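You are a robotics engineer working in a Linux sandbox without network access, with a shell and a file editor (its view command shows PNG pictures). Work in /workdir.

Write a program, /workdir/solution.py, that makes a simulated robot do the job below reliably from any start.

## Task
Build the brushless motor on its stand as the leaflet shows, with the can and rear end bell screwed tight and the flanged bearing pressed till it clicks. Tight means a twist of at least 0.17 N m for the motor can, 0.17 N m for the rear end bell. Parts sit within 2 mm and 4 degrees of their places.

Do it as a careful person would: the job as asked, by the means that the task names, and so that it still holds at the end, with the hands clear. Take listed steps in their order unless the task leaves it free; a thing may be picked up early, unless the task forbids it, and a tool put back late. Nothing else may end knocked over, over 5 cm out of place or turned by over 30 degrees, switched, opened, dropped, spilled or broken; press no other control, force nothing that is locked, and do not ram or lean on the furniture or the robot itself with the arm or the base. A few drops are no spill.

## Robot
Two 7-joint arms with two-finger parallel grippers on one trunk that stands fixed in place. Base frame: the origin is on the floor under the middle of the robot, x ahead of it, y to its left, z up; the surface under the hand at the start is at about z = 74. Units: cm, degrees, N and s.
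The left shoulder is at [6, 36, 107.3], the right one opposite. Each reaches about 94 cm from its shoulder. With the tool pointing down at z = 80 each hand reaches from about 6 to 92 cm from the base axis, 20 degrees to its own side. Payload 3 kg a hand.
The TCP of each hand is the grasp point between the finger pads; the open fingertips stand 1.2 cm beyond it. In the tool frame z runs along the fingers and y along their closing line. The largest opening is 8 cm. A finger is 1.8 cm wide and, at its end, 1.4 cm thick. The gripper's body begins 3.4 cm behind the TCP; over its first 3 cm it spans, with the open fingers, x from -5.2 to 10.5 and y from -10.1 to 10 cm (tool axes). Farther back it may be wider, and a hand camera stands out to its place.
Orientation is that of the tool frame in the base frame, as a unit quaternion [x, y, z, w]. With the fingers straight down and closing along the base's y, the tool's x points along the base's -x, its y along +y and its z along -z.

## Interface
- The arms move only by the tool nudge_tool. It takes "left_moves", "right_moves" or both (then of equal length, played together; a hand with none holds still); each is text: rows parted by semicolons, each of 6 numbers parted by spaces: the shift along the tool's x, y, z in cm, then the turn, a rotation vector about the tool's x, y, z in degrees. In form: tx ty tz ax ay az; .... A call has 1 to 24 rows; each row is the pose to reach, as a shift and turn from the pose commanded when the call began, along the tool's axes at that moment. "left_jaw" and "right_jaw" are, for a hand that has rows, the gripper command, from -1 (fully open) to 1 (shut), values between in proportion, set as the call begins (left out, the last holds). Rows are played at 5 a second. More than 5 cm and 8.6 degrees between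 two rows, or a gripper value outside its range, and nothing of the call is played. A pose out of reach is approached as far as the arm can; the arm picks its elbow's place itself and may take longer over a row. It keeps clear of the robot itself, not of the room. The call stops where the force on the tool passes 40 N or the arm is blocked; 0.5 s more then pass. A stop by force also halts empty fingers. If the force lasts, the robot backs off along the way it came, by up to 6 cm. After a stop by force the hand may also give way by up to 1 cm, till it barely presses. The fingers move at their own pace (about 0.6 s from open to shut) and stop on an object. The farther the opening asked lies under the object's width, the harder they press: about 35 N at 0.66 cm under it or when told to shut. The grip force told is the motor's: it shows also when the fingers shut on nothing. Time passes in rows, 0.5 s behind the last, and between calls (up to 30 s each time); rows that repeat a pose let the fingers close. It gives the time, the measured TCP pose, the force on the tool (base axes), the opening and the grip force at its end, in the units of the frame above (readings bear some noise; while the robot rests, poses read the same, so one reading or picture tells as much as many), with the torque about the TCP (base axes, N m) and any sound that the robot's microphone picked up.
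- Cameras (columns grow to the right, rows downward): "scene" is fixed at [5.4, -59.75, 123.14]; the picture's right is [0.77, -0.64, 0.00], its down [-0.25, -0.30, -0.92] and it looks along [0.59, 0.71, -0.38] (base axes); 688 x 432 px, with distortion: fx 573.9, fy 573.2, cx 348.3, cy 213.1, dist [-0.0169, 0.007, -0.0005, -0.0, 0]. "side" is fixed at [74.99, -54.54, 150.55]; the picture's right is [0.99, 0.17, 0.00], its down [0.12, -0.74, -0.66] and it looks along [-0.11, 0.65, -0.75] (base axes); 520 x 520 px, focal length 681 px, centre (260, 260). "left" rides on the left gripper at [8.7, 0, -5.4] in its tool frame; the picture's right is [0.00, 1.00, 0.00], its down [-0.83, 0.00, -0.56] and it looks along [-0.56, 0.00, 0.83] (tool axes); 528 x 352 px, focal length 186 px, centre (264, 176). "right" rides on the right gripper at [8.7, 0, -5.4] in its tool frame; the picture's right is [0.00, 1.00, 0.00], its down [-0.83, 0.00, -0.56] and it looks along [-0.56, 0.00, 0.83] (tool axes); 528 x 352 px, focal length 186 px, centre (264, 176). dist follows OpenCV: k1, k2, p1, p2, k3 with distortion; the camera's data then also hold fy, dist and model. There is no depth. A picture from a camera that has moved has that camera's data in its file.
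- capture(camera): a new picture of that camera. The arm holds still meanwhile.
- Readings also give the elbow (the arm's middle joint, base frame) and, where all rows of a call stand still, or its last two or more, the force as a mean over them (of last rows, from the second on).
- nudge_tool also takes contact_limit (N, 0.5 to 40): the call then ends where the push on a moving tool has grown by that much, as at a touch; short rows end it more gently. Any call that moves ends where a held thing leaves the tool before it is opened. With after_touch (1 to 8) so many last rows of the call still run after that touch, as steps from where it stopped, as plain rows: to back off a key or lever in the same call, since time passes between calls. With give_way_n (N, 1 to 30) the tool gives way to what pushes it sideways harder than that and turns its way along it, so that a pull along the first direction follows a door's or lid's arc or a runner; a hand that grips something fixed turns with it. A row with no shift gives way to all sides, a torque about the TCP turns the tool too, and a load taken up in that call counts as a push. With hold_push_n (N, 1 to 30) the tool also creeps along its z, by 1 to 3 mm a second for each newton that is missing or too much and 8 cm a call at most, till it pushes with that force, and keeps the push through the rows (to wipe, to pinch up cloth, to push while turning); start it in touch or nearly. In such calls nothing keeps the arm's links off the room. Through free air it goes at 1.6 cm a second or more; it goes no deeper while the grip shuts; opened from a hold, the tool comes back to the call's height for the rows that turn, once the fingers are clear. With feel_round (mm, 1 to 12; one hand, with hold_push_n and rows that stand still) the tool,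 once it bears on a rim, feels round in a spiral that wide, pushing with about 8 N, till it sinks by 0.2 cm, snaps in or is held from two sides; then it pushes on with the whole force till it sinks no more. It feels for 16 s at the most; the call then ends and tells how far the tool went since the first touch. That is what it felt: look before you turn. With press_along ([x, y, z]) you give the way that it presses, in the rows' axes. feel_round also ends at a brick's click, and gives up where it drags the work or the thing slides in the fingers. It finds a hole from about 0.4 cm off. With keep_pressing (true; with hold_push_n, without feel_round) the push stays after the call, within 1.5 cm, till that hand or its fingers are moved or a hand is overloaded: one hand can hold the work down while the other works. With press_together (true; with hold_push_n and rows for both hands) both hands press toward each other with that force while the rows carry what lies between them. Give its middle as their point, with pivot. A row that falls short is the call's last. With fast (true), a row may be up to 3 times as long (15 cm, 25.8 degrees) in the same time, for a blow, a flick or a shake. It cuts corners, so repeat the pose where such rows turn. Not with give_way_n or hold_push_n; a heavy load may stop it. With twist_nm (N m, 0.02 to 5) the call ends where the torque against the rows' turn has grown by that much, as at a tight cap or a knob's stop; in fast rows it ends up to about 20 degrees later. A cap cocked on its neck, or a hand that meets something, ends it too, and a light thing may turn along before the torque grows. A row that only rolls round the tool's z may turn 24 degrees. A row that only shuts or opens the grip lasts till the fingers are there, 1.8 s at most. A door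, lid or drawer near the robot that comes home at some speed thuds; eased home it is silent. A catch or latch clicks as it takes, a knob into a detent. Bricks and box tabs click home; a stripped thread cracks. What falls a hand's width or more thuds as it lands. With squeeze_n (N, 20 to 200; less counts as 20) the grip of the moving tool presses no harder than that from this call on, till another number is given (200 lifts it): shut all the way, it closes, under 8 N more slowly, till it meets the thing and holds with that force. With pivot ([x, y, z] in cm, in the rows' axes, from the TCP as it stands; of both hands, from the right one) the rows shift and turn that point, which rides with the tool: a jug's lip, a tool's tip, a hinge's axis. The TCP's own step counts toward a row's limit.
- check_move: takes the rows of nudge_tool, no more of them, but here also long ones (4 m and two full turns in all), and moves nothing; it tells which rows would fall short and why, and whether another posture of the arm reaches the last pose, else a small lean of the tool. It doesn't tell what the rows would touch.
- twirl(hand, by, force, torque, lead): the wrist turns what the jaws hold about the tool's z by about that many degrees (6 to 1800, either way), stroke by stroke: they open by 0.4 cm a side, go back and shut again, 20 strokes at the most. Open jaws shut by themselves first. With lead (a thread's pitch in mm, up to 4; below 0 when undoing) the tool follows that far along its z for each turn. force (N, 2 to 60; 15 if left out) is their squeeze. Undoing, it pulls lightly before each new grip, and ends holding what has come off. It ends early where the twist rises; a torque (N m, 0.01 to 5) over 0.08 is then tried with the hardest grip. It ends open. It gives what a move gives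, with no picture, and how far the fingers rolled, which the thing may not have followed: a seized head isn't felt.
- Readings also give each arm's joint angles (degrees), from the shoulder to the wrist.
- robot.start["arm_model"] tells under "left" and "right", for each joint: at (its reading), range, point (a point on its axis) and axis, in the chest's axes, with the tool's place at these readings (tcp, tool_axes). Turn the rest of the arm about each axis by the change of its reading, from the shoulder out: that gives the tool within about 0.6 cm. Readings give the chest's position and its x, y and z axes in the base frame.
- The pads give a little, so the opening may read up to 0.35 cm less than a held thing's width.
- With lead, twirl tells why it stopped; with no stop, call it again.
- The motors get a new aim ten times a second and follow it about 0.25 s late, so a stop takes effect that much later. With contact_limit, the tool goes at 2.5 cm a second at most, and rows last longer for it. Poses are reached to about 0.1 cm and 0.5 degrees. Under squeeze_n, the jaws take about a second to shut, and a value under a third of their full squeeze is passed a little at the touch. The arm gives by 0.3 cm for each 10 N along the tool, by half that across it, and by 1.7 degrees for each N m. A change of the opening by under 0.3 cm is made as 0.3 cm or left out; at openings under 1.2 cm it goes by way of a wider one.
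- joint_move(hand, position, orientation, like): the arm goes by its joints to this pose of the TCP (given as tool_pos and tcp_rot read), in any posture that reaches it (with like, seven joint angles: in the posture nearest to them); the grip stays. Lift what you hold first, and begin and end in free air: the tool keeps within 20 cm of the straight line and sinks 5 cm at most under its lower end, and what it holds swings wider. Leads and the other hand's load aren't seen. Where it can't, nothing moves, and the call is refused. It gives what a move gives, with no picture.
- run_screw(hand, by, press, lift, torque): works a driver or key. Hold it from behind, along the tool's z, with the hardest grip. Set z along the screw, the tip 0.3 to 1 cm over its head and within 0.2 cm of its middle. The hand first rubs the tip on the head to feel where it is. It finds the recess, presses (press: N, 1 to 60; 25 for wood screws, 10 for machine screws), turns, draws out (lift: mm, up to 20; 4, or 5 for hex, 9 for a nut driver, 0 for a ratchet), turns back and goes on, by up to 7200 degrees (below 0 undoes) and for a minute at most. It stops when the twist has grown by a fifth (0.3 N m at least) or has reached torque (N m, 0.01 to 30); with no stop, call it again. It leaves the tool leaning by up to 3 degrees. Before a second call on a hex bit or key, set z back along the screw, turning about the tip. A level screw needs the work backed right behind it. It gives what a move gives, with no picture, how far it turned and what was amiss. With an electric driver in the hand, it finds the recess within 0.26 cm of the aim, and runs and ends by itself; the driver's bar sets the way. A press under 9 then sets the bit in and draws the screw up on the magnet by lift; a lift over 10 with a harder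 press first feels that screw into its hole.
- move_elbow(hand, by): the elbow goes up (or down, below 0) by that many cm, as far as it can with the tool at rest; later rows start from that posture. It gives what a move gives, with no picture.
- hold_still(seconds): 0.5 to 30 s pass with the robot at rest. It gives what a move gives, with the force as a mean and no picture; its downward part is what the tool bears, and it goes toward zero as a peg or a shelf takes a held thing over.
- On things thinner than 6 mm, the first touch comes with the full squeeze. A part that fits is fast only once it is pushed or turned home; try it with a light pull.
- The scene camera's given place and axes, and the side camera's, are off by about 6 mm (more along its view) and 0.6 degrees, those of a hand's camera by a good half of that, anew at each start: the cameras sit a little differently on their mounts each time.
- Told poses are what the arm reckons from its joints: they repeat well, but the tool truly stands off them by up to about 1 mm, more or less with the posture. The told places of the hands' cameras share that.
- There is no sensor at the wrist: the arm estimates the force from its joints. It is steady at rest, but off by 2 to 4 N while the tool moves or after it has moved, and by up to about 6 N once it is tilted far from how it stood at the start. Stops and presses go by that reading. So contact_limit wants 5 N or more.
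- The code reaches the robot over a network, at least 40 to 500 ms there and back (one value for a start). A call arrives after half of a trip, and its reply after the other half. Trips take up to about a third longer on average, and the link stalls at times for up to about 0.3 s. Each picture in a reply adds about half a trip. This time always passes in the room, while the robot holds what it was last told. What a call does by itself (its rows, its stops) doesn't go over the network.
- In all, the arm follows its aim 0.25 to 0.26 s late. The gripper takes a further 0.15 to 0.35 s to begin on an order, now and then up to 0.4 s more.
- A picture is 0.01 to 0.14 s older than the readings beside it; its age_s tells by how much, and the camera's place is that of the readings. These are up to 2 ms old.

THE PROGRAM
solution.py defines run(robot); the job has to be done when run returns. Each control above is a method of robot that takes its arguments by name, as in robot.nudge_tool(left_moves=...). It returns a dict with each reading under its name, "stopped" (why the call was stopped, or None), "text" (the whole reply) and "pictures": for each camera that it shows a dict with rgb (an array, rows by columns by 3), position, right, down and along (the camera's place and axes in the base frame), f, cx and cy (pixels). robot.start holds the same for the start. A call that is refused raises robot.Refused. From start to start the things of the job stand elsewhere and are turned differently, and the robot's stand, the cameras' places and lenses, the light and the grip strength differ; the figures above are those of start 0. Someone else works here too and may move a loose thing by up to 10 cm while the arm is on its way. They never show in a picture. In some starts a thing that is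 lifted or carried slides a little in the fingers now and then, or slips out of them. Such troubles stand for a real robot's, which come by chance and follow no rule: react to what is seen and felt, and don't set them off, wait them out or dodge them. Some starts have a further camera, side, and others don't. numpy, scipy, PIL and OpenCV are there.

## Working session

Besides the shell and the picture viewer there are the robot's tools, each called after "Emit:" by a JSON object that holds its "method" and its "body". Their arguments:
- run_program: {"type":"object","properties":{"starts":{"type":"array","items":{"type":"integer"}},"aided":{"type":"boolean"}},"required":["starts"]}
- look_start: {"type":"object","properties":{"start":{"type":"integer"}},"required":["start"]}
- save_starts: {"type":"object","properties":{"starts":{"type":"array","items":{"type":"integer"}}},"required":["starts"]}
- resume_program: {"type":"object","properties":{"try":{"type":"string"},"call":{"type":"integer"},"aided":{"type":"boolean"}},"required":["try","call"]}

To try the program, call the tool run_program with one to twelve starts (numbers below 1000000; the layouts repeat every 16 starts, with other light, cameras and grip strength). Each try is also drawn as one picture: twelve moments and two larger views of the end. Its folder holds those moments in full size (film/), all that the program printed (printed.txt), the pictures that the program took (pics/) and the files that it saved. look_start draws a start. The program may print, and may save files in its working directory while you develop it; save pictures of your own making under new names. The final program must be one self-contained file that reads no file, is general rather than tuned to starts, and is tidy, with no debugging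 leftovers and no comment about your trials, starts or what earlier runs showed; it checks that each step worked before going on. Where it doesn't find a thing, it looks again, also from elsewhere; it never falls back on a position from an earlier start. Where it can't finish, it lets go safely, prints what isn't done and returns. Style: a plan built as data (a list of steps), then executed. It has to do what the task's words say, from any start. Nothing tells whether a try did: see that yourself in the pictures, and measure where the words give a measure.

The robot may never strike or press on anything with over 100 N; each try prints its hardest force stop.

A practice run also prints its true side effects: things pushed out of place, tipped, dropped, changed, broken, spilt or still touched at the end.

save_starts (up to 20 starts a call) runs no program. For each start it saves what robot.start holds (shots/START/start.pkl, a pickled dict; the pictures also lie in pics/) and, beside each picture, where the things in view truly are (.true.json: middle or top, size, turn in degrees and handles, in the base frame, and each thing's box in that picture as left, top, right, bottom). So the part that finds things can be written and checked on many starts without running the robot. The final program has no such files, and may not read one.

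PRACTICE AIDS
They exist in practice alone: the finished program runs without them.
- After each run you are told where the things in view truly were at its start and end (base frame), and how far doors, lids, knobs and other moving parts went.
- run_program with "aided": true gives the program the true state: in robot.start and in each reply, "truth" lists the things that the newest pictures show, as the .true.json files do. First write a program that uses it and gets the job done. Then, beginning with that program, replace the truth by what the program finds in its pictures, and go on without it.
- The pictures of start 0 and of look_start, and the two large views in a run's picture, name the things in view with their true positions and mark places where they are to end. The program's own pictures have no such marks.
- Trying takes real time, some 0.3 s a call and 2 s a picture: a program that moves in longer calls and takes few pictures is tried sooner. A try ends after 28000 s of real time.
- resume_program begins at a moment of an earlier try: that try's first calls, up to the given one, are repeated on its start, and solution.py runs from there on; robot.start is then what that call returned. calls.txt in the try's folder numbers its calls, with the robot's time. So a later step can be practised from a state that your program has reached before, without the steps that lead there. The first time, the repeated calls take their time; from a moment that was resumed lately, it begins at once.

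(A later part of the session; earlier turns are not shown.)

```bash
cd /workdir/dev; cat src/40_*.py src/50_*.py
```

```text
# ---------------------------------------------------------------- the arms

DOWN = np.diag([-1.0, 1.0, -1.0])


class Trouble(Exception):
    """Something did not go as planned; the step is worth another attempt."""


def tool_pose(position, yaw=0, lean=(0, 0, 0)):
    return frame(position, turn(lean) @ spun(yaw) @ DOWN)


def attitude(poses):
    """The lean (a rotation vector) and the yaw of tool poses."""
    lean = swing(-UP, poses[..., :3, 2])
    return lean, heading(-(turn(-lean) @ poses[..., :3, :3])[..., 0])


def drawn_back(tools, distance):
    return tools @ frame((0, 0, -distance))


class Joints:
    """An arm's joints, to tell beforehand how easily it reaches a pose."""
    moving = [0, 1, 3, 4, 5, 6]
    limits = np.array([(-150, 150), (-90, 92), (-90, 90), (46, 166), (-125, 125), (12, 168), (-197, 107)])
    easy = np.array([(-120, 120), (-70, 70), (-90, 90), (75, 150), (-80, 80), (35, 140), (-170, 80)])

    def __init__(self, start, name):
        model = start["arm_model"][name]
        chest = frame(start["chest position"], np.transpose(start["chest axes"]))
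        self.at = np.array(model["at"])
        self.axes, self.points = unit(np.array(model["axis"])) @ chest[:3, :3].T, placed(chest, np.array(model["point"]))
        self.home = chest @ frame(model["tcp"], np.transpose(model["tool_axes"]))
        self.shoulder = self.points[1]
        self.roll_sense, self.middle_roll = np.sign(self.axes[6, 2]), np.mean(model["range"][6])
        self.middle_yaw = (attitude(self.home)[1] - self.bearing(self.home)
                           + self.roll_sense * (self.middle_roll - self.at[6]))

    def bearing(self, tools):
        return heading(tools[..., :3, 3] - self.shoulder)

    def spare_yaw(self, tools):
        """How far the tools are yawed from the middle of the wrist's range."""
        return wrapped(attitude(tools)[1] - self.bearing(tools) - self.middle_yaw)

    def yaw(self, tools):
        """Their yaws, counted so that the wrist can turn evenly from one to another."""
        return self.bearing(tools) + self.middle_yaw + self.spare_yaw(tools)

    def forward(self, angles):
        pose, axes, points = frame(np.zeros((len(angles), 3))), [], []
        for axis, point, change in zip(self.axes, self.points, (angles - self.at).T):
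            axes.append(pose[:, :3, :3] @ axis)
            points.append(placed(pose, point[None])[:, 0])
            rotation = turn(np.outer(change, axis))
            pose = pose @ frame(point - rotation @ point, rotation)
        pose, axes = pose @ self.home, np.stack(axes, 1)
        sweep = np.radians(np.cross(axes, pose[:, None, :3, 3] - np.stack(points, 1)))
        return pose, np.swapaxes(np.concatenate([sweep, axes], 2), 1, 2)

    def strain(self, tools):
        """0 for a tool pose that is easy to reach, more near a joint's end, infinite beyond."""
        angles = np.tile([0.0, 25, 0, 100, 0, 55, 0], (len(tools), 1))
        angles[:, 0] = np.sign(self.axes[0, 2]) * self.bearing(tools)
        angles[:, 6] = self.middle_roll + self.roll_sense * self.spare_yaw(tools)
        for _ in range(16):
            pose, slopes = self.forward(angles)
            miss = np.c_[tools[:, :3, 3] - pose[:, :3, 3], turn_of(tools[:, :3, :3] @ np.swapaxes(pose[:, :3, :3], 1, 2))]
            slopes = slopes[:, :, self.moving]
            across = np.swapaxes(slopes, 1, 2)
            step = np.linalg.solve(across @ slopes + 0.002 * np.eye(6), across @ miss[..., None])[..., 0]
            angles[:, self.moving] += step / np.maximum(np.abs(step).max(1, keepdims=True) / 20, 1)
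        over = ((angles - np.clip(angles, *self.easy.T))[..., None] / (self.limits - self.easy + 1e-9)).max(2)
        return np.where((np.abs(miss).max(1) < 0.3) & (over.max(1) < 1), (over ** 2).sum(1), np.inf)


class Arm:
    """One arm with its gripper and its camera."""

    def __init__(self, robot, name):
        self.robot, self.name = robot, name
        self.side = 1 if name == "left" else -1
        self.joints, self.camera = Joints(robot.start, name), Camera()
        self.rest, self.haven = tool_pose((40, 40 * self.side, 104)), (52, 18 * self.side)
        self.offsets = []
        self.load = self.hold = self.errand = None
        self.heard = ""
        self._read(robot.start)

    def _read(self, reply):
        def value(key):
            return np.array(reply[f"{self.name}_{key}"], float)
        self.reading = frame(value("tool_pos"), Rotation.from_quat(value("tcp_rot")).as_matrix())
        self.force, self.moment, self.width = value("ft_force"), value("moment"), float(value("gripper_width"))
        self.heard += "".join(line for line in reply["text"].splitlines() if "heard" in line or "left the tool" in line)
        if self.load:
            self.load.pose = self.pose @ self.hold

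    @property
    def pose(self):
        """The tool's pose, reckoned like the places of its camera."""
        return shifted(self.reading, np.median(self.offsets[-7:], 0) if self.offsets else 0)

    @property
    def at_work(self):
        return np.linalg.norm(self.pose[:3, 3] - self.rest[:3, 3]) > 3

    @property
    def holding(self):
        return self.width > 0.5 * self.errand.width and "left the tool" not in self.heard

    @property
    def clicked(self):
        return "snap" in self.heard or "click" in self.heard

    def look(self):
        view = View(self.robot.capture(camera=self.name)["pictures"][self.name], self.camera, self.width, self.load)
        self.offsets.append(view.tool[:3, 3] - self.reading[:3, 3])
        return view

    def play(self, poses, jaw=None, **options):
        """Run through poses; gives why the arm stopped, or None."""
        if jaw is not None:
            options[f"{self.name}_jaw"] = jaw
        for rows in np.array_split(poses, -(-len(poses) // 24)):
            text = "; ".join(" ".join(f"{value:.3f}" for value in twist_between(self.pose, row)) for row in rows)
            reply = self.robot.nudge_tool(**{f"{self.name}_moves": text}, **options)
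            self._read(reply)
            if self.load and not self.holding:
                raise Trouble(f"the {self.load.name} slipped out of the fingers")
            if reply["stopped"]:
                return reply["stopped"]
        return None

    def line(self, start, end, pace=3.0):
        """Poses from one pose to another, short enough to be rows."""
        ends = np.array([start, end])
        ends = np.c_[ends[:, :3, 3], attitude(ends)[0], self.joints.yaw(ends)]
        change = ends[1] - ends[0]
        count = 1 + int(max(np.linalg.norm(change[:3]) / pace, (np.linalg.norm(change[3:6]) + abs(change[6])) / 7.5))
        steps = np.linspace(*ends, count + 1)[1:]
        return tool_pose(steps[:, :3], steps[:, 6], steps[:, 3:6])

    def follow(self, poses, opening=None):
        """Go through free air."""
        goal = poses[-1]
        for _ in range(2):
            if self.play(np.r_[poses, [goal]], None if opening is None else 1 - 2 * opening / WIDEST):
                break
            if (np.abs(twist_between(self.pose, goal)) < (0.6, 0.6, 0.6, 4, 4, 4)).all():
                return
            poses = self.line(self.pose, goal)
        raise Trouble(f"the {self.name} arm did not get where it was going")

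    def move(self, goal, pace=3.0):
        self.follow(self.line(self.pose, goal, pace))

    def settle(self, goal):
        """Come exactly to a pose close by."""
        for _ in range(3):
            miss = twist_between(self.pose, self.steady(goal))
            if np.linalg.norm(miss[:3]) < 0.06 and np.linalg.norm(miss[3:]) < 0.1:
                break
            self.move(self.steady(goal), 1)

    def steady(self, goal):
        """A goal without a turn too slight for the wrist to follow; the load's foot still gets to its place."""
        if np.linalg.norm(twist_between(self.pose, goal)[3:]) > 1:
            return goal
        foot = placed(self.hold, self.load.shape.bottom * UP[None]) if self.load else np.zeros((1, 3))
        return shifted(self.pose, (placed(goal, foot) - placed(self.pose, foot))[0])

    def feel(self, goal, limit=6, pace=0.25):
        """Go slowly toward a pose; whether something was touched on the way."""
        return bool(self.play(self.line(self.pose, self.steady(goal), pace), contact_limit=limit))

    def feel_round(self, width):
        self.play(np.array([self.pose] * 3), hold_push_n=7, feel_round=width, press_along=list(-self.pose[2, :3]))

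    def twist(self, angle, sink, torque):
        """Turn what is held clockwise; whether it has come up to the torque on the way."""
        share = np.linspace(0, 1, round(angle / 8) + 1)[1:]
        if not self.play(self.pose @ frame(np.outer(sink * share, UP), spun(angle * share)), twist_nm=0.7 * torque):
            return False
        for _ in range(12):
            if self.moment[2] > torque:
                return True
            self.play(self.pose @ frame(rotation=spun([2.5])))
        return False

    def take(self, body, errand):
        """Note that the fingers hold a body, which they have drawn to the middle between them."""
        hold = inverse(self.pose) @ body.pose
        hold[1, 3] = 0
        self.load, self.hold, self.errand, self.heard = body, hold, errand, ""

    def shut(self, squeeze):
        self.play(self.pose[None], 1, squeeze_n=squeeze)

    def open(self, opening):
        self.load = None
        self.play(self.pose[None], 1 - 2 * opening / WIDEST)


# ---------------------------------------------------------------- choosing moves

HOVER = 6.0
STROKE = 192


@dataclass
class Move:
    """A way to take a thing to a goal.  The grasp is the tool's pose in the thing's frame,
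    once that has been given a turn that leaves the thing looking the same."""
    cost: float
    arm: Arm = None
    symmetry: np.ndarray = None
    grasp: np.ndarray = None
    width: float = 0
    goal: np.ndarray = None
    to_seat: bool = False

    def __bool__(self):
        return self.arm is not None

    @property
    def opening(self):
        return opening_for(self.width)


NO_MOVE = Move(np.inf)


def clearance(tools, opening, obstacles, load=None):
    """How far the hand, and the points of its load, stay from the obstacles at each tool pose.
    The table and the board count as farther, since the fingertips have to go near them,
    and the leaflet as nearer, since its place is less sure."""
    hand, least = hand_shape(round(opening, 1)), np.full(len(tools), 2.0)
    if not len(tools):
        return least
    to_tool = inverse(tools)

    def gaps(shape, points):
        return shape.gap(points.reshape(-1, 3)).reshape(len(points), -1).min(1)

    for body in obstacles:
        to_body = inverse(body.pose) @ tools
        if body.shape.extent > 10:
            least = np.minimum(least, gaps(body.shape, placed(to_body, hand.hull)) + (-0.3 if body.name == "leaflet" else 0.2))
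        else:
            near = np.flatnonzero(gaps(hand, placed(to_tool, body.centre[None])) < body.shape.extent + least)
            if len(near):
                least[near] = np.minimum(least[near], gaps(hand, placed(to_tool[near] @ body.pose, body.shape.hull)))
        if load is not None:
            least = np.minimum(least, gaps(body.shape, placed(to_body, load)))
    return least


def rate(arm, tools, opening, obstacles):
    """The cost of coming to each tool pose along the fingers; infinite where it cannot be done."""
    lean = angle_between(tools[:, :3, 2], -UP)
    cost = np.where(lean < 63, 0.5 * (lean / 45) ** 2, np.inf)
    for back in (0, HOVER):
        open_to = np.flatnonzero(cost < np.inf)
        if len(open_to):
            cost[open_to] += 0.5 * arm.joints.strain(drawn_back(tools[open_to], back))
    for back in (0, 0.4 * HOVER, HOVER):
        open_to = np.flatnonzero(cost < np.inf)
        room = clearance(drawn_back(tools[open_to], back), opening, obstacles)
        cost[open_to] += np.where(room > 0.25, 0.4 * np.maximum(1.5 - room, 0) ** 2, np.inf)
    return cost


def route(arm, goal, opening, obstacles):
    """The lowest clear way to a pose: up, across and down, if need be by way of a haven."""
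    load = placed(arm.hold, arm.load.shape.hull) if arm.load else None
    start, top = arm.pose, max(arm.pose[2, 3], goal[2, 3])
    wanted = min(1.2, clearance(np.array([start, goal]), opening, obstacles, load).min() - 0.15)

    def at_height(pose, height):
        return shifted(pose, max(height - pose[2, 3], 0) * UP)

    ways = [[at_height(start, height), at_height(goal, height)] for height in np.arange(top, max(top, 97) + 1, 3)]
    for height in (92, 97):
        middle = frame((*arm.haven, height))
        turning = [middle @ frame(rotation=pose[:3, :3]) for pose in (start, frame(rotation=DOWN), goal)]
        ways += [[at_height(start, height), *stops, at_height(goal, height)] for stops in (turning[1:2], turning)]
    for way in ways:
        legs = [(first, second) for first, second in itertools.pairwise([start, *way, goal])
                if not np.allclose(first, second)]
        fine = np.concatenate([arm.line(*leg, 1.0) for leg in legs] + [goal[None]])
        if clearance(fine, opening, obstacles, load).min() > wanted and np.isfinite(arm.joints.strain(fine[2::2])).all():
            return np.concatenate([arm.line(*leg) for leg in legs] + [goal[None]])
    raise Trouble(f"the {arm.name} arm has no clear way")


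def end_grasps(name, pitches):
    """Ways to take a part by its upper end, with the fingertips at one level: (cost, grasp)."""
    tips = frame((PARTS[name].grip - FINGERTIP) * UP)
    return [(abs(pitch) / 30 + 4 * back, tips @ frame(back * UP, turn(pitch * Y) @ DOWN)
             @ frame((0.55 * np.sign(pitch), 0, -FINGERTIP - 0.3 * np.tan(np.radians(abs(pitch))))))
            for pitch in {*pitches, *np.negative(pitches)} for back in (0, 0.12, 0.24)]


def side_grasps(name, pitches, shifts=(0,)):
    """Ways to take a long part by its waist, or by a place a little along from there."""
    return [(back + 0.1 * abs(shift), drawn_back(frame((PARTS[name].waist + shift) * UP, turn(pitch * Y) @ DOWN), back))
            for pitch in {*pitches, *np.negative(pitches)} for back in (0, 0.6) for shift in shifts]


def length_grasps(name):
    """Ways to take a lying tube from end to end, by the upper part of its wall."""
    return [(0, frame(0.82 * SHAPES[name].radius * X, turn(90 * Y) @ DOWN @ spun(roll))) for roll in (-90, 90)]


def symmetries(body):
    """Turns about a thing's axis from which it can be held; among them those that keep the fingers level."""
    angles = np.arange(0, 360, 180) if body.name == "stand" else heading(body.pose[2, :3]) + np.arange(0, 360, 6)
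    ends = [0, 180] if body.name in REVERSIBLE else [0]
    return np.concatenate([frame(rotation=spun(angles) @ turn(end * X)) for end in ends])


def best_move(arms, scene, name, ways, goals, goal_costs, width=None):
    """The cheapest move that picks a thing up in one of these ways and brings it to one of
    the goals.  Unless it is keyed, it may arrive turned any way about its axis."""
    body, width, keyed = scene.things[name], width or PARTS[name].width, name in KEYED
    turns, picks = symmetries(body), []
    tools = np.concatenate([body.pose @ turns @ grasp for _, grasp in ways])
    askew = np.degrees(np.arcsin(np.abs(tools[:, 2, 1]).clip(0, 1)))
    for arm in arms:
        costs = rate(arm, tools, opening_for(width), scene.bodies()) + (askew / 30) ** 2 + 0.3 * (not arm.at_work)
        picks += [(cost + ways[number // len(turns)][0], arm, number) for number, cost in enumerate(costs)]
    best, rated = NO_MOVE, {}
    for cost, arm, number in sorted(picks, key=lambda pick: pick[0]):
        if cost + goal_costs.min() >= best.cost:
            break
        way, spin = divmod(number, len(turns))
        symmetry, grasp = (frame(), turns[spin] @ ways[way][1]) if keyed else (turns[spin], ways[way][1])
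        key, places = (arm, number if keyed else way), goals @ grasp
        if key not in rated:
            rated[key] = goal_costs + rate(arm, places, opening_for(width), scene.bodies(name))
        totals = cost + rated[key] + 0.002 * np.abs(arm.joints.yaw(places) - arm.joints.yaw(tools[number]))
        if totals.min() < best.cost:
            best = Move(totals.min(), arm, symmetry, grasp, width, goals[totals.argmin()])
    return best


def over_middle(arm, position):
    """The tool pose at a place with the wrist in the middle of its range."""
    return tool_pose(position, arm.joints.bearing(frame(position)) + arm.joints.middle_yaw)


def stroke_start(arm, position):
    """The tool pose from which the wrist has a whole stroke ahead."""
    return over_middle(arm, position) @ frame(rotation=spun(-STROKE / 2))


def screwing_cost(arm, scene, stand):
    """The cost for an arm of working over a stand at this place."""
    starts = [stroke_start(arm, stand + height * UP) for height in (PARTS["can"].seat + PARTS["can"].grip, 11)]
    tools = np.concatenate([start @ frame(rotation=spun(np.linspace(0, STROKE, 9))) for start in starts])
    return rate(arm, tools, PARTS["can"].opening, [body for body in scene.bodies() if body.shape.extent > 10]).max()


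def workers(arms, scene):
    """The arms that can work over the motor, the better one first."""
    costs = {arm: screwing_cost(arm, scene, scene.things["stand"].centre) - 0.3 * arm.at_work for arm in arms}
    return sorted((arm for arm in arms if costs[arm] < np.inf), key=costs.get)


def seat_move(arms, scene, name):
    """How to bring a part straight from where it is to just over its place in the motor."""
    stand = scene.things["stand"]
    yaws = heading(stand.pose[:3, 0]) + np.arange(0, 360, 180 if name in KEYED else 10)
    goals = frame(stand.centre + (PARTS[name].seat + 0.5) * UP, spun(yaws))
    for pitches in ((0,), (15, 30)):
        ways = end_grasps(name, pitches) + (side_grasps(name, (45, 60)) if name == "rotor" else [])
        move = best_move(arms, scene, name, ways, goals, np.zeros(len(goals)))
        if move:
            break
    return replace(move, to_seat=True)


def free_spots(scene, name, count=12):
    """Places on the board with room for a thing and a hand, and how crowded or far off each is."""
    spots = placed(scene.board.pose, grid(np.linspace(-10, 10, 6), np.linspace(-17, 17, 9), [0]))
    radius = SHAPES[name].radius
    room = np.min([body.gap(spots + 0.5 * UP) for body in scene.bodies(name) if body not in (scene.table, scene.board)], 0)
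    costs = (0.08 * np.maximum(radius + 6 - room, 0) ** 2 + 0.01 * np.linalg.norm(spots - scene.things[name].centre, axis=1)
             + 0.01 * np.maximum(16 - np.linalg.norm(spots - scene.things["stand"].centre, axis=1), 0) ** 2)
    best = [number for number in np.argsort(costs) if room[number] > SHAPES[name].extent + 0.5][:count]
    return spots[best], costs[best]


def spot_move(arms, scene, name):
    """How to stand a part upright on a place from which it can be put in; failing that,
    how to lay it where it can be stood up next."""
    shape, part, others = SHAPES[name], PARTS[name], scene.bodies(name)
    spots, costs = free_spots(scene, name)
    if not len(spots):
        return NO_MOVE
    yaws = spun(np.arange(0, 360, 20))

    def outlook(rotations, height, takers, next_ways):
        goals = frame(spots[:, None] + height * UP, rotations).reshape(-1, 4, 4)
        ahead = np.min([cost + rate(arm, goals @ grasp, part.opening, others)
                        for arm in takers for cost, grasp in next_ways], 0)
        return goals, costs[:, None] + ahead.reshape(len(spots), -1)

    goals, ahead = outlook(yaws, -shape.bottom, workers(arms, scene), end_grasps(name, (0,))[::2])
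    ways = end_grasps(name, (0, 15, 30)) + (side_grasps(name, (45, 60)) if name in LONG else [])
    moves = [best_move(arms, scene, name, ways, goals, np.repeat(ahead.min(1), len(yaws)) - 1)]
    if moves[0].cost > 3 and name in LONG:
        slants = [(0, frame(part.waist * UP, spun(spin) @ turn(pitch * Y) @ DOWN)) for spin, pitch in ((0, 45), (180, -45))]
        goals, ahead = outlook(yaws @ turn(-90 * Y), shape.radius, arms, slants)
        goals, ahead = np.r_[goals, goals @ frame(rotation=spun(180))], np.tile(ahead.ravel(), 2)
        reach = min(shape.top, 3) - 0.8
        ways = side_grasps(name, range(45, 136, 15), np.array([-reach, 0, reach]) - part.waist)
        moves.append(best_move(arms, scene, name, ways, goals, ahead))
        if 2 * shape.top < WIDEST:
            moves.append(best_move(arms, scene, name, length_grasps(name), goals, ahead + 0.5, 2 * shape.top))
    return min(moves, key=lambda move: move.cost)


def stand_move(arms, scene):
    """How to shift the stand by as little as lets an arm work over it."""
    stand = scene.things["stand"]
    shifts = np.concatenate([distance * spun(np.arange(0, 360, 30))[:, :, 0] for distance in (3, 4.4, 8)])
    goals = shifted(stand.pose, shifts)
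    others = [body for body in scene.bodies("stand") if body not in (scene.table, scene.board)]
    costs = np.array([min(screwing_cost(arm, scene, goal[:3, 3]) for arm in arms)
                      if min(body.gap(placed(goal, stand.shape.hull)).min() for body in others) > 0.7
                      and scene.board.gap(goal[None, :3, 3] * (1, 1, 0) + (BOARD_LEVEL - 1.5) * UP)[0] < -1.4
                      else np.inf for goal in goals])
    costs += 3 * (np.linalg.norm(shifts, axis=1) > 5)
    return best_move(arms, scene, "stand", end_grasps("stand", (0, 15, 30)), goals, costs)
```

```bash
cd /workdir/dev; cat src/60_*.py
```

```text
# ---------------------------------------------------------------- the job

# Places to look from, round by round: ahead of the board's middle, to the arm's side of it, and yaw.
STATIONS = (((-4, 11, 0), (3, 14, -90), (3, 7, 70)),
            ((5, 8, -165), (4, 26, 20), (-10, 20, -60)),
            ((8, 4, 0), (-12, 6, 60), (0, 32, -100)))
STATION_HEIGHT = 92
SLACK = 0.28
LEAD, TIGHT, HARDEST_PRESS = 0.1, 0.35, 34


class Job:
    """The skills that the plan is made of.  Each raises Trouble unless it has worked."""

    def __init__(self, robot):
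        self.arms = [Arm(robot, "left"), Arm(robot, "right")]
        self.scene = Scene()

    # Getting about

    def go(self, arm, goal, opening):
        way = route(arm, goal, arm.width if arm.load else max(opening, arm.width), self.scene.obstacles())
        arm.follow(way, None if arm.load else opening)

    def park(self, *but):
        for arm in self.arms:
            if arm not in but and arm.at_work:
                self.go(arm, arm.rest, WIDEST)

    def travel(self, arm, goal, opening=WIDEST):
        self.park(arm)
        self.go(arm, goal, opening)

    def worker(self):
        for arm in workers(self.arms, self.scene):
            return arm
        raise Trouble("no arm can work over the stand")

    # Looking

    def survey(self):
        scene = self.scene
        for arm in self.arms:
            arm.follow(arm.line(arm.pose, arm.rest), WIDEST)
        views = []
        for place in ((50, 15, 104), (44, 26, 104), (56, 6, 102)):
            for arm in self.arms:
                self.travel(arm, tool_pose(np.multiply(place, (1, arm.side, 1)), lean=20 * Y))
                views.append(arm.look())
                views[-1].balance_on_fingers()
            scene.board = find_board(views)
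            if scene.board:
                break
        else:
            raise Trouble("the parts board is not in sight")
        views += self.look_round(STATIONS[0])
        scene.map_out(views)
        scene.seek(views)
        scene.calibrate(views)
        for stations in STATIONS[1:]:
            if scene.lost:
                views = self.search(stations, views)

    def look_round(self, stations):
        views = []
        for arm in sorted(self.arms, key=lambda arm: not arm.at_work):
            for ahead, aside, yaw in stations:
                place = self.scene.board.centre[:2] + (ahead, aside * arm.side)
                tools = tool_pose(np.linspace((*place, STATION_HEIGHT), (*arm.haven, STATION_HEIGHT), 8), yaw * arm.side)
                costs = rate(arm, tools, WIDEST, self.scene.obstacles()) + 0.5 * np.arange(len(tools))
                if costs.min() < np.inf:
                    self.travel(arm, tools[costs.argmin()])
                    views.append(arm.look())
        return views

    def search(self, stations, earlier):
        views = self.look_round(stations)
        self.scene.check(views)
        self.scene.seek(earlier + views)
        return earlier + views

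    def locate(self, *names):
        """Look for whatever is lost, and for these things from ever more places."""
        views = []
        for stations in STATIONS:
            if self.scene.lost & set(names if views else MARKS):
                views = self.search(stations, views)
        for name in self.scene.lost & set(names):
            raise Trouble(f"the {name} is nowhere in sight")

    def sight(self, arm, name, views=()):
        """Take a close look at a loose thing or at the motor; gives the views of it so far."""
        scene, views = self.scene, [*views, arm.look()]
        scene.check(views[-1:], name)
        if not (scene.sight_motor(views) if name in scene.built else scene.sight(views, name)):
            scene.lose(name)
            raise Trouble(f"the {name} is not where it was")
        return views

    # Handling

    def approach(self, arm, name, grasp, opening):
        """Bring the open fingers round a thing, looking on the way."""
        body, views = self.scene.things[name], []
        self.travel(arm, drawn_back(body.pose @ grasp, HOVER), opening)
        for back in (HOVER / 2, 0):
            views = self.sight(arm, name, views)
            if arm.feel(drawn_back(body.pose @ grasp, back), limit=8, pace=0.5):
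                raise Trouble(f"the fingers met something on the way to the {name}")
        self.sight(arm, name, views)
        arm.settle(body.pose @ grasp)

    def pick(self, name, move):
        arm, body, part = move.arm, self.scene.things[name], PARTS[name]
        body.pose = body.pose @ move.symmetry
        self.approach(arm, name, move.grasp, move.opening)
        arm.shut(part.squeeze)
        if not -0.6 < arm.width - move.width < 0.3:
            arm.open(move.opening)
            raise Trouble(f"the fingers did not close on the {name}")
        arm.take(body, move)
        self.scene.held.add(name)
        arm.move(shifted(arm.pose, (2 + PEGS.get(name, (0, 0))[1]) * UP), 1)

    def sight_load(self, arm, view):
        """See how the load sits in the fingers."""
        doubt = [0.15, 0.03, 0.15, 0.5, 3, 0.5]
        fit([view], [([view.load], doubt)], self.scene.bodies(), arm.pose[:3, :3], (6, 4, 2, 1.5))
        arm.load.pose, arm.hold = view.load.pose, inverse(arm.pose) @ view.load.pose

    def let_go(self, arm):
        self.scene.held.remove(arm.load.name)
        arm.open(arm.errand.opening)
        arm.move(drawn_back(arm.pose, HOVER), 1.5)

    def set_down(self, arm):
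        body, goal = arm.load, arm.errand.goal
        self.travel(arm, shifted(goal, 2.5 * UP) @ inverse(arm.hold))
        self.sight_load(arm, arm.look())
        arm.settle(shifted(goal, 0.8 * UP) @ inverse(arm.hold))
        if not arm.feel(shifted(goal, -0.6 * UP) @ inverse(arm.hold)) or body.centre[2] > goal[2, 3] + 0.5:
            raise Trouble(f"the {body.name} did not come to rest on the board")
        self.let_go(arm)
        self.sight(arm, body.name)

    # Building

    def make_room(self):
        """See to it that an arm can work over the stand."""
        self.locate("stand")
        stand = self.scene.things["stand"]
        if min(screwing_cost(arm, self.scene, stand.centre) for arm in self.arms) > 1:
            move = stand_move(self.arms, self.scene)
            if move:
                self.pick("stand", move)
                self.set_down(move.arm)
        self.worker()

    def fetch(self, name):
        """Get a part into a hand that can put it in, by way of a better place if need be."""
        for _ in range(5):
            for arm in self.arms:
                if arm.load and arm.errand.to_seat:
                    return arm
                if arm.load:
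                    self.set_down(arm)
            self.locate(name)
            move = seat_move(self.arms, self.scene, name) or spot_move(self.arms, self.scene, name)
            if not move:
                break
            self.pick(name, move)
        raise Trouble(f"there is no way to take the {name}")

    def put_in(self, name):
        self.locate("stand", name)
        if name in self.scene.held or not self.scene.in_seat(name):
            arm = self.fetch(name)
            self.insert(arm)
        else:
            arm = self.worker()
            self.travel(arm, over_middle(arm, self.scene.things[name].centre + (PARTS[name].grip + HOVER) * UP))
        if not self.scene.sight_seated([arm.look()], name):
            raise Trouble(f"the {name} does not sit right")

    def insert(self, arm):
        scene, body = self.scene, arm.load
        name, part = body.name, PARTS[body.name]

        def over_seat(height):
            return shifted(scene.seat(name, arm.errand.goal), height * UP) @ inverse(arm.hold)

        def left_to_go():
            return body.centre[2] - scene.seat(name, body.pose)[2, 3]

        clear = max(member.crown for member in scene.motor) + 1 - body.shape.bottom - scene.seat(name, body.pose)[2, 3]
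        for feel_round in (0, 3, 5):
            self.travel(arm, over_seat(clear + 3))
            views = []
            for height in (clear, part.entry + 0.3):
                views = self.sight(arm, "stand", views)
                self.sight_load(arm, views[-1])
                arm.feel(over_seat(height), pace=0.5)
            arm.settle(over_seat(left_to_go()))
            arm.feel(over_seat(-0.4))
            if left_to_go() > SLACK and feel_round:
                arm.feel_round(feel_round)
                arm.feel(shifted(arm.pose, -(left_to_go() + 0.4) * UP))
            if left_to_go() < SLACK:
                break
            arm.move(shifted(arm.pose, (clear - left_to_go()) * UP), 1)
        else:
            raise Trouble(f"the {name} does not go in")
        self.let_go(arm)

    def screw(self, name):
        self.locate("stand")
        arm, body, part = self.worker(), self.scene.things[name], PARTS[name]
        grasp = inverse(body.pose) @ stroke_start(arm, body.centre + part.grip * UP)
        self.approach(arm, name, grasp, part.opening)
        for _ in range(14):
            arm.shut(60)
            if abs(arm.width - part.width) > 0.4:
                raise Trouble(f"the fingers did not close on the {name}")
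            tight = arm.twist(STROKE, 2 * LEAD * STROKE / 360, TIGHT)
            arm.open(part.opening)
            if tight:
                break
            self.scene.sink(name, LEAD * STROKE / 360)
            arm.move(body.pose @ grasp)
            self.sight(arm, name)
            arm.settle(body.pose @ grasp)
        else:
            raise Trouble(f"the {name} does not come tight")
        self.scene.sink(name)
        arm.move(drawn_back(arm.pose, HOVER))

    def press(self, name):
        self.locate("stand")
        arm, body = self.worker(), self.scene.things[name]
        touch = inverse(body.pose) @ over_middle(arm, body.centre + (body.shape.top + FINGERTIP) * UP)
        self.travel(arm, drawn_back(body.pose @ touch, 2))
        self.sight(arm, name)
        arm.shut(20)
        arm.settle(drawn_back(body.pose @ touch, 0.6))
        arm.heard, free = "", arm.force[2]
        arm.feel(drawn_back(body.pose @ touch, -0.6))
        for _ in range(18):
            if arm.clicked or abs(arm.force[2] - free) > HARDEST_PRESS:
                break
            arm.play(drawn_back(arm.pose, -0.15)[None])
        clicked = arm.clicked
        arm.move(drawn_back(arm.pose, HOVER))
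        if not clicked:
            raise Trouble(f"the {name} has not clicked")
        self.scene.sink(name)

    def recover(self):
        """Get clear of the work, keeping hold of what is still in the fingers."""
        for arm in self.arms:
            if arm.load and not arm.holding:
                self.scene.held.remove(arm.load.name)
                self.scene.lose(arm.load.name)
                arm.load = None
            if arm.at_work and arm.pose[2, 3] < STATION_HEIGHT - 1:
                if not arm.load:
                    arm.open(min(arm.width + 1.2, WIDEST))
                arm.move(shifted(arm.pose, HOVER * UP) if arm.load else drawn_back(arm.pose, HOVER), 1.5)

    def give_up(self):
        for arm in self.arms:
            if arm.load:
                self.set_down(arm)
        self.park()


PLAN = [
    ("find the parts", Job.survey),
    ("get at the stand", Job.make_room),
    ("set the front end bell in the stand", Job.put_in, "front bell"),
    ("put in the large bearing", Job.put_in, "large bearing"),
    ("put in the rotor", Job.put_in, "rotor"),
    ("lower the stator over it", Job.put_in, "stator"),
    ("put on the motor can", Job.put_in, "can"),
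    ("screw the motor can tight", Job.screw, "can"),
    ("lay the sensor board on", Job.put_in, "sensor board"),
    ("put on the rear end bell", Job.put_in, "rear bell"),
    ("screw the rear end bell tight", Job.screw, "rear bell"),
    ("put in the flanged bearing", Job.put_in, "flanged bearing"),
    ("press the flanged bearing till it clicks", Job.press, "flanged bearing"),
    ("take the hands away", Job.park),
]
ATTEMPTS = 5


def attempt(robot, action, *arguments):
    """Whether an action went through without trouble."""
    try:
        action(*arguments)
    except (Trouble, robot.Refused) as trouble:
        print(f"Trouble: {trouble}")
        return False
    return True


def run(robot):
    job = Job(robot)
    for number, (_, skill, *arguments) in enumerate(PLAN):
        for _ in range(ATTEMPTS):
            if attempt(robot, skill, job, *arguments):
                break
            attempt(robot, job.recover)
        else:
            attempt(robot, job.give_up)
            print("Not done: " + "; ".join(step[0] for step in PLAN[number:]))
            return
    print("The motor is built.")
```

```bash
cd /workdir/dev; cat src/30_*.py
```

```text
# ---------------------------------------------------------------- pictures

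MOUNT = frame((8.655, 0, -5.29), turn(-34.26 * Y) @ turn(90 * UP))
LEAST_AGREEMENT = 0.3
BOARD_DOUBT = (1, 1, 0.05, 0.05, 0.05, 3)
CHROMA = np.array([[1, 0, -1], np.array([-1, 2, -1]) / np.sqrt(3)])


def ramp(values, start, width):
    return np.clip(0.5 + (values - start) / width, 0, 1)


def contrast(first, second):
    """The colour direction in which one material exceeds another, stronger for the pale ones."""
    def tint(material):
        hue, latitude = COLOURS[material][:2]
        direction = np.array([np.cos(np.radians(hue)), np.sin(np.radians(hue))]) @ CHROMA / np.sqrt(2)
        return direction * (latitude < 180) * (1.6 if material in PALE else 1)
    tones = [COLOURS[material][-1] for material in (first, second)]
    if None in tones:
        return tint(first) * (tones[0] is None) - tint(second) * (tones[1] is None)
    if abs(tones[0] - tones[1]) > 0.6:
        return np.full(3, 0.25 * np.sign(tones[0] - tones[1])) + tint(first) * (first in PALE) - tint(second) * (second in PALE)
    return tint(first) - tint(second)


CONTRAST = np.array([[contrast(first, second) for second in MATERIALS] for first in MATERIALS])


class Camera:
    """What has been learned about a hand camera: how far off its mount it sits, and its white balance."""
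    doubt = (0.25, 0.25, 0.6, 0.3, 0.3, 0.3)

    def __init__(self):
        self.error = np.zeros(6)
        self.gain = np.ones(3, np.float32)


def camera_pose(picture):
    axes = np.stack([picture["right"], picture["down"], picture["along"]], 1)
    return frame(picture["position"], Rotation.from_matrix(axes).as_matrix())


class View:
    """One picture of a hand camera; its own error is that of the arm's reckoning."""
    doubt = (0.025, 0.025, 0.025, 0.04, 0.04, 0.04)

    def __init__(self, picture, camera, opening, load=None):
        self.camera, self.rgb = camera, picture["rgb"]
        self.told = camera_pose(picture)
        self.tool = self.told @ inverse(MOUNT)
        self.focal, self.middle = picture["f"], np.array([picture["cx"], picture["cy"]]) - 0.5
        self.size = np.array(self.rgb.shape[1::-1])
        self.pads, self.fingers = (Body("hand", shape, self.tool) for shape in finger_shapes(opening))
        self.load = load and load.copy()
        self.hand = [self.pads, self.fingers] + ([self.load] if load else [])
        self.error = np.zeros(6)
        self.update()

    def update(self):
        """Take in what has been learned about the camera's place."""
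        truly = twisted(self.told, self.error)
        self.pads.pose = self.fingers.pose = truly @ inverse(MOUNT)
        self.pose = twisted(truly, self.camera.error)
        self.eye = self.pose[:3, 3]

    def project(self, points):
        local = (points - self.eye) @ self.pose[:3, :3]
        depth = local[..., 2]
        return self.middle + self.focal * local[..., :2] / np.maximum(depth, 0.1)[..., None], depth

    def rays(self, pixels):
        return np.c_[(pixels - self.middle) / self.focal, np.ones(len(pixels))] @ self.pose[:3, :3].T

    def ground(self, pixels, height):
        rays = self.rays(pixels)
        return self.eye + rays * ((height - self.eye[2]) / np.minimum(rays[:, 2], -1e-3))[:, None]

    def within(self, pixels, margin=0):
        return ((pixels >= margin) & (pixels <= self.size - 1 - margin)).all(-1)

    def cast(self, pixels, bodies):
        """Depth, material and number of the body that each pixel would show."""
        rays = self.rays(pixels)
        depth, material, owner = np.full(len(rays), FAR), np.zeros(len(rays), int), np.full(len(rays), -1)
        for number, body in enumerate(bodies):
            miss = np.linalg.norm(np.cross(unit(rays), body.centre - self.eye), axis=1)
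            near = np.flatnonzero(miss < body.shape.extent)
            if len(near):
                axes = body.pose[:3, :3]
                hit, paint = body.shape.cast((self.eye - body.centre) @ axes, rays[near] @ axes)
                front = hit < depth[near]
                depth[near[front]], material[near[front]], owner[near[front]] = hit[front], paint[front], number
        return depth, material, owner

    def colour_at(self, points):
        """The usual colour of those of the points that are in the picture."""
        pixels = self.project(points)[0]
        column, row = np.clip(pixels.round(), 0, self.size - 1)[self.within(pixels)].astype(int).T
        return np.median(self.rgb[row, column], 0)

    def balance_on_fingers(self):
        """A first white balance, from the grey of the wide open fingers."""
        spots = grid([1.05], [-5.4, -5.25, -5.1, 5.1, 5.25, 5.4], [-3, -2.9, -2.8])
        self.camera.gain = np.float32(FINGER_COLOUR / self.colour_at(placed(self.tool, spots)))

    def likeness(self):
        """How well each pixel matches each material, from 0 to 1: [material, row, column].
        The place of "other" is taken by the bare work top."""
        colour = cv2.GaussianBlur(self.rgb * self.camera.gain, (0, 0), 0.7) + 6
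        light = colour.mean(2)
        chroma = colour @ CHROMA.T.astype(np.float32) / (3 * light[..., None])
        saturation, hue = cv2.cartToPolar(chroma[..., 0], chroma[..., 1], angleInDegrees=True)
        maps = {material: (ramp(-np.abs(wrapped(hue - centre)), -latitude, latitude / 2) if latitude < 180 else 1)
                * ramp(saturation, low, abs(low) / 2) * ramp(-saturation, -high, high / 2)
                * ramp(light, dim, dim / 3 + 1) * ramp(-light, -bright, bright / 3)
                for material, (centre, latitude, low, high, dim, bright, _) in COLOURS.items()}
        maps["other"] = np.maximum(maps["table"], maps["board"])
        maps["dark"] *= 1 - maps["other"]
        return np.array(list(maps.values()), np.float16)

    def edge_offsets(self, body, others, reach):
        """Look for the body's edges within `reach` pixels of where its pose puts them.

        Gives the edge points, how their pixels move with them, how far off the
        picture has them, how much edge each stands for, and how clear it is there.
        """
        points, directions = body.shape.edges((self.eye - body.centre) @ body.pose[:3, :3])
        points, directions = placed(body.pose, points), unit(directions) @ body.pose[:3, :3].T
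        pixels, depth = self.project(points)
        tangent = (self.project(points + 0.01 * directions)[0] - pixels) / 0.01
        normal = unit(tangent)[:, ::-1] * (1, -1)
        keep = np.flatnonzero(self.within(pixels, reach + 3) & (depth > 2))
        scene = [body] + [other for other in (*self.hand, *others) if other is not body]
        back, front = (self.cast(pixels[keep] + side * normal[keep], scene) for side in (-0.2, 0.2))
        colour = CONTRAST[back[1], front[1]]
        nearest = np.minimum(back[0], front[0])
        own = np.where(back[0] < front[0], back[2], front[2]) == 0
        shows = own & (np.abs(nearest - depth[keep]) < 0.45) & colour.any(1)
        if body is not self.pads:
            for side in (-1.5, 1.5):
                hand = self.cast(pixels[keep] + side * normal[keep], self.hand[:2] if body is self.load else self.hand)[0]
                shows &= hand > depth[keep] + 3
        keep, colour = keep[shows], colour[shows]
        if not len(keep):
            return np.zeros((0, 3)), np.zeros((0, 3)), *np.zeros((3, 0))
        points, pixels, depth, normal = points[keep], pixels[keep], depth[keep], normal[keep]

        steps = np.arange(-round(2 * reach) - 4, round(2 * reach) + 5) / 2
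        probes = (pixels[:, None] + steps[:, None] * normal[:, None]).astype(np.float32)
        profile = cv2.remap(self.rgb.astype(np.float32), probes, None, cv2.INTER_LINEAR) * self.camera.gain
        level = profile.mean((1, 2)) + 20
        profile = np.einsum("nsc,nc->ns", profile, colour) / level[:, None]
        drop = sum(weight * (profile[:, 3 - k:len(steps) - 3 - k] - profile[:, 3 + k:len(steps) - 3 + k])
                   for k, weight in ((1, 0.4), (2, 0.4), (3, 0.2)))
        steps = steps[3:-3]
        best = 1 + (drop * np.exp(-0.4 * (steps / reach) ** 2))[:, 1:-1].argmax(1)
        before, peak, after = (drop[np.arange(len(drop)), best + k] for k in (-1, 0, 1))
        offset = steps[best] + np.clip(0.25 * (before - after) / np.minimum(before - 2 * peak + after, -1e-6), -0.5, 0.5)

        slope = np.c_[self.focal * normal, -((pixels - self.middle) * normal).sum(1)] / depth[:, None]
        length = np.minimum(np.linalg.norm(tangent[keep], axis=1) * body.shape.spacing, 2) / 2
        return points, slope @ self.pose[:3, :3].T, offset, length, np.clip(peak / 0.15, 0, 1) ** 2


def fit(views, free, others=(), axes=np.eye(3), reaches=(4, 3, 2, 1.5, 1.5), calibrate=False):
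    """Move bodies till their edges lie on those in the pictures.

    `free` pairs each rigid group of bodies with the doubt of its present pose (cm and degrees
    along `axes`).  To calibrate, the cameras' mounts and the views' places are fitted too.
    """
    groups = [group for group, _ in free]
    bodies = [body for group in groups for body in group]
    scene = bodies + [body for body in others if body not in bodies]
    eyes = list(dict.fromkeys(view.camera for view in views)) + list(views) if calibrate else []
    doubt = np.concatenate([doubt for _, doubt in free] + [eye.doubt for eye in eyes])
    moved = np.concatenate([np.zeros(6 * len(groups))] + [eye.error for eye in eyes])
    for reach in reaches:
        rows, offsets, weights = [], [], []
        for view in views:
            for body in bodies + [view.pads] * calibrate:
                points, slope, offset, length, clear = view.edge_offsets(body, scene, reach)
                row = np.zeros((len(points), len(groups + eyes), 6))
                for number, group in enumerate(groups):
                    if body in group:
                        row[:, number] = motion_rows(points - group[0].centre, slope, axes)
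                for number, eye in enumerate(eyes, len(groups)):
                    if eye is view.camera or (eye is view and body is not view.pads):
                        row[:, number] = -motion_rows(points - view.eye, slope, view.pose[:3, :3])
                rows.append(row.reshape(len(points), len(doubt)))
                offsets.append(offset)
                weights.append(length * clear)
        rows, offsets, weights = (np.concatenate(column) for column in (rows, offsets, weights))
        step = np.zeros(len(doubt))
        for _ in range(4):
            weighted = rows.T * (weights / (1 + ((offsets - rows @ step) / (0.3 * reach)) ** 2))
            step = np.linalg.solve(weighted @ rows + np.diag(doubt ** -2.0), weighted @ offsets - moved / doubt ** 2)
        moved += step
        for group, twist in zip(groups, step.reshape(-1, 6)):
            first = group[0]
            carry(group, frame(first.centre + axes @ twist[:3], turn(axes @ twist[3:]) @ first.pose[:3, :3]))
        for eye, error in zip(eyes, moved.reshape(-1, 6)[len(groups):]):
            eye.error = error.copy()
        for view in views:
            view.update()


def motion_rows(arms, slope, axes):
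    """How far edge points move in the picture for a shift along and a turn about the axes."""
    return np.c_[slope @ axes, np.radians(np.cross(arms, slope)) @ axes]


def agreement(views, body, others=()):
    """The share of the body's edges that the pictures bear out, and how much edge they show."""
    found = total = 0
    for view in views:
        _, _, offset, length, clear = view.edge_offsets(body, others, 2)
        found += (length * np.sqrt(clear) * (np.abs(offset) < 1)).sum()
        total += length.sum()
    return found / (total + 1e-9), total
```

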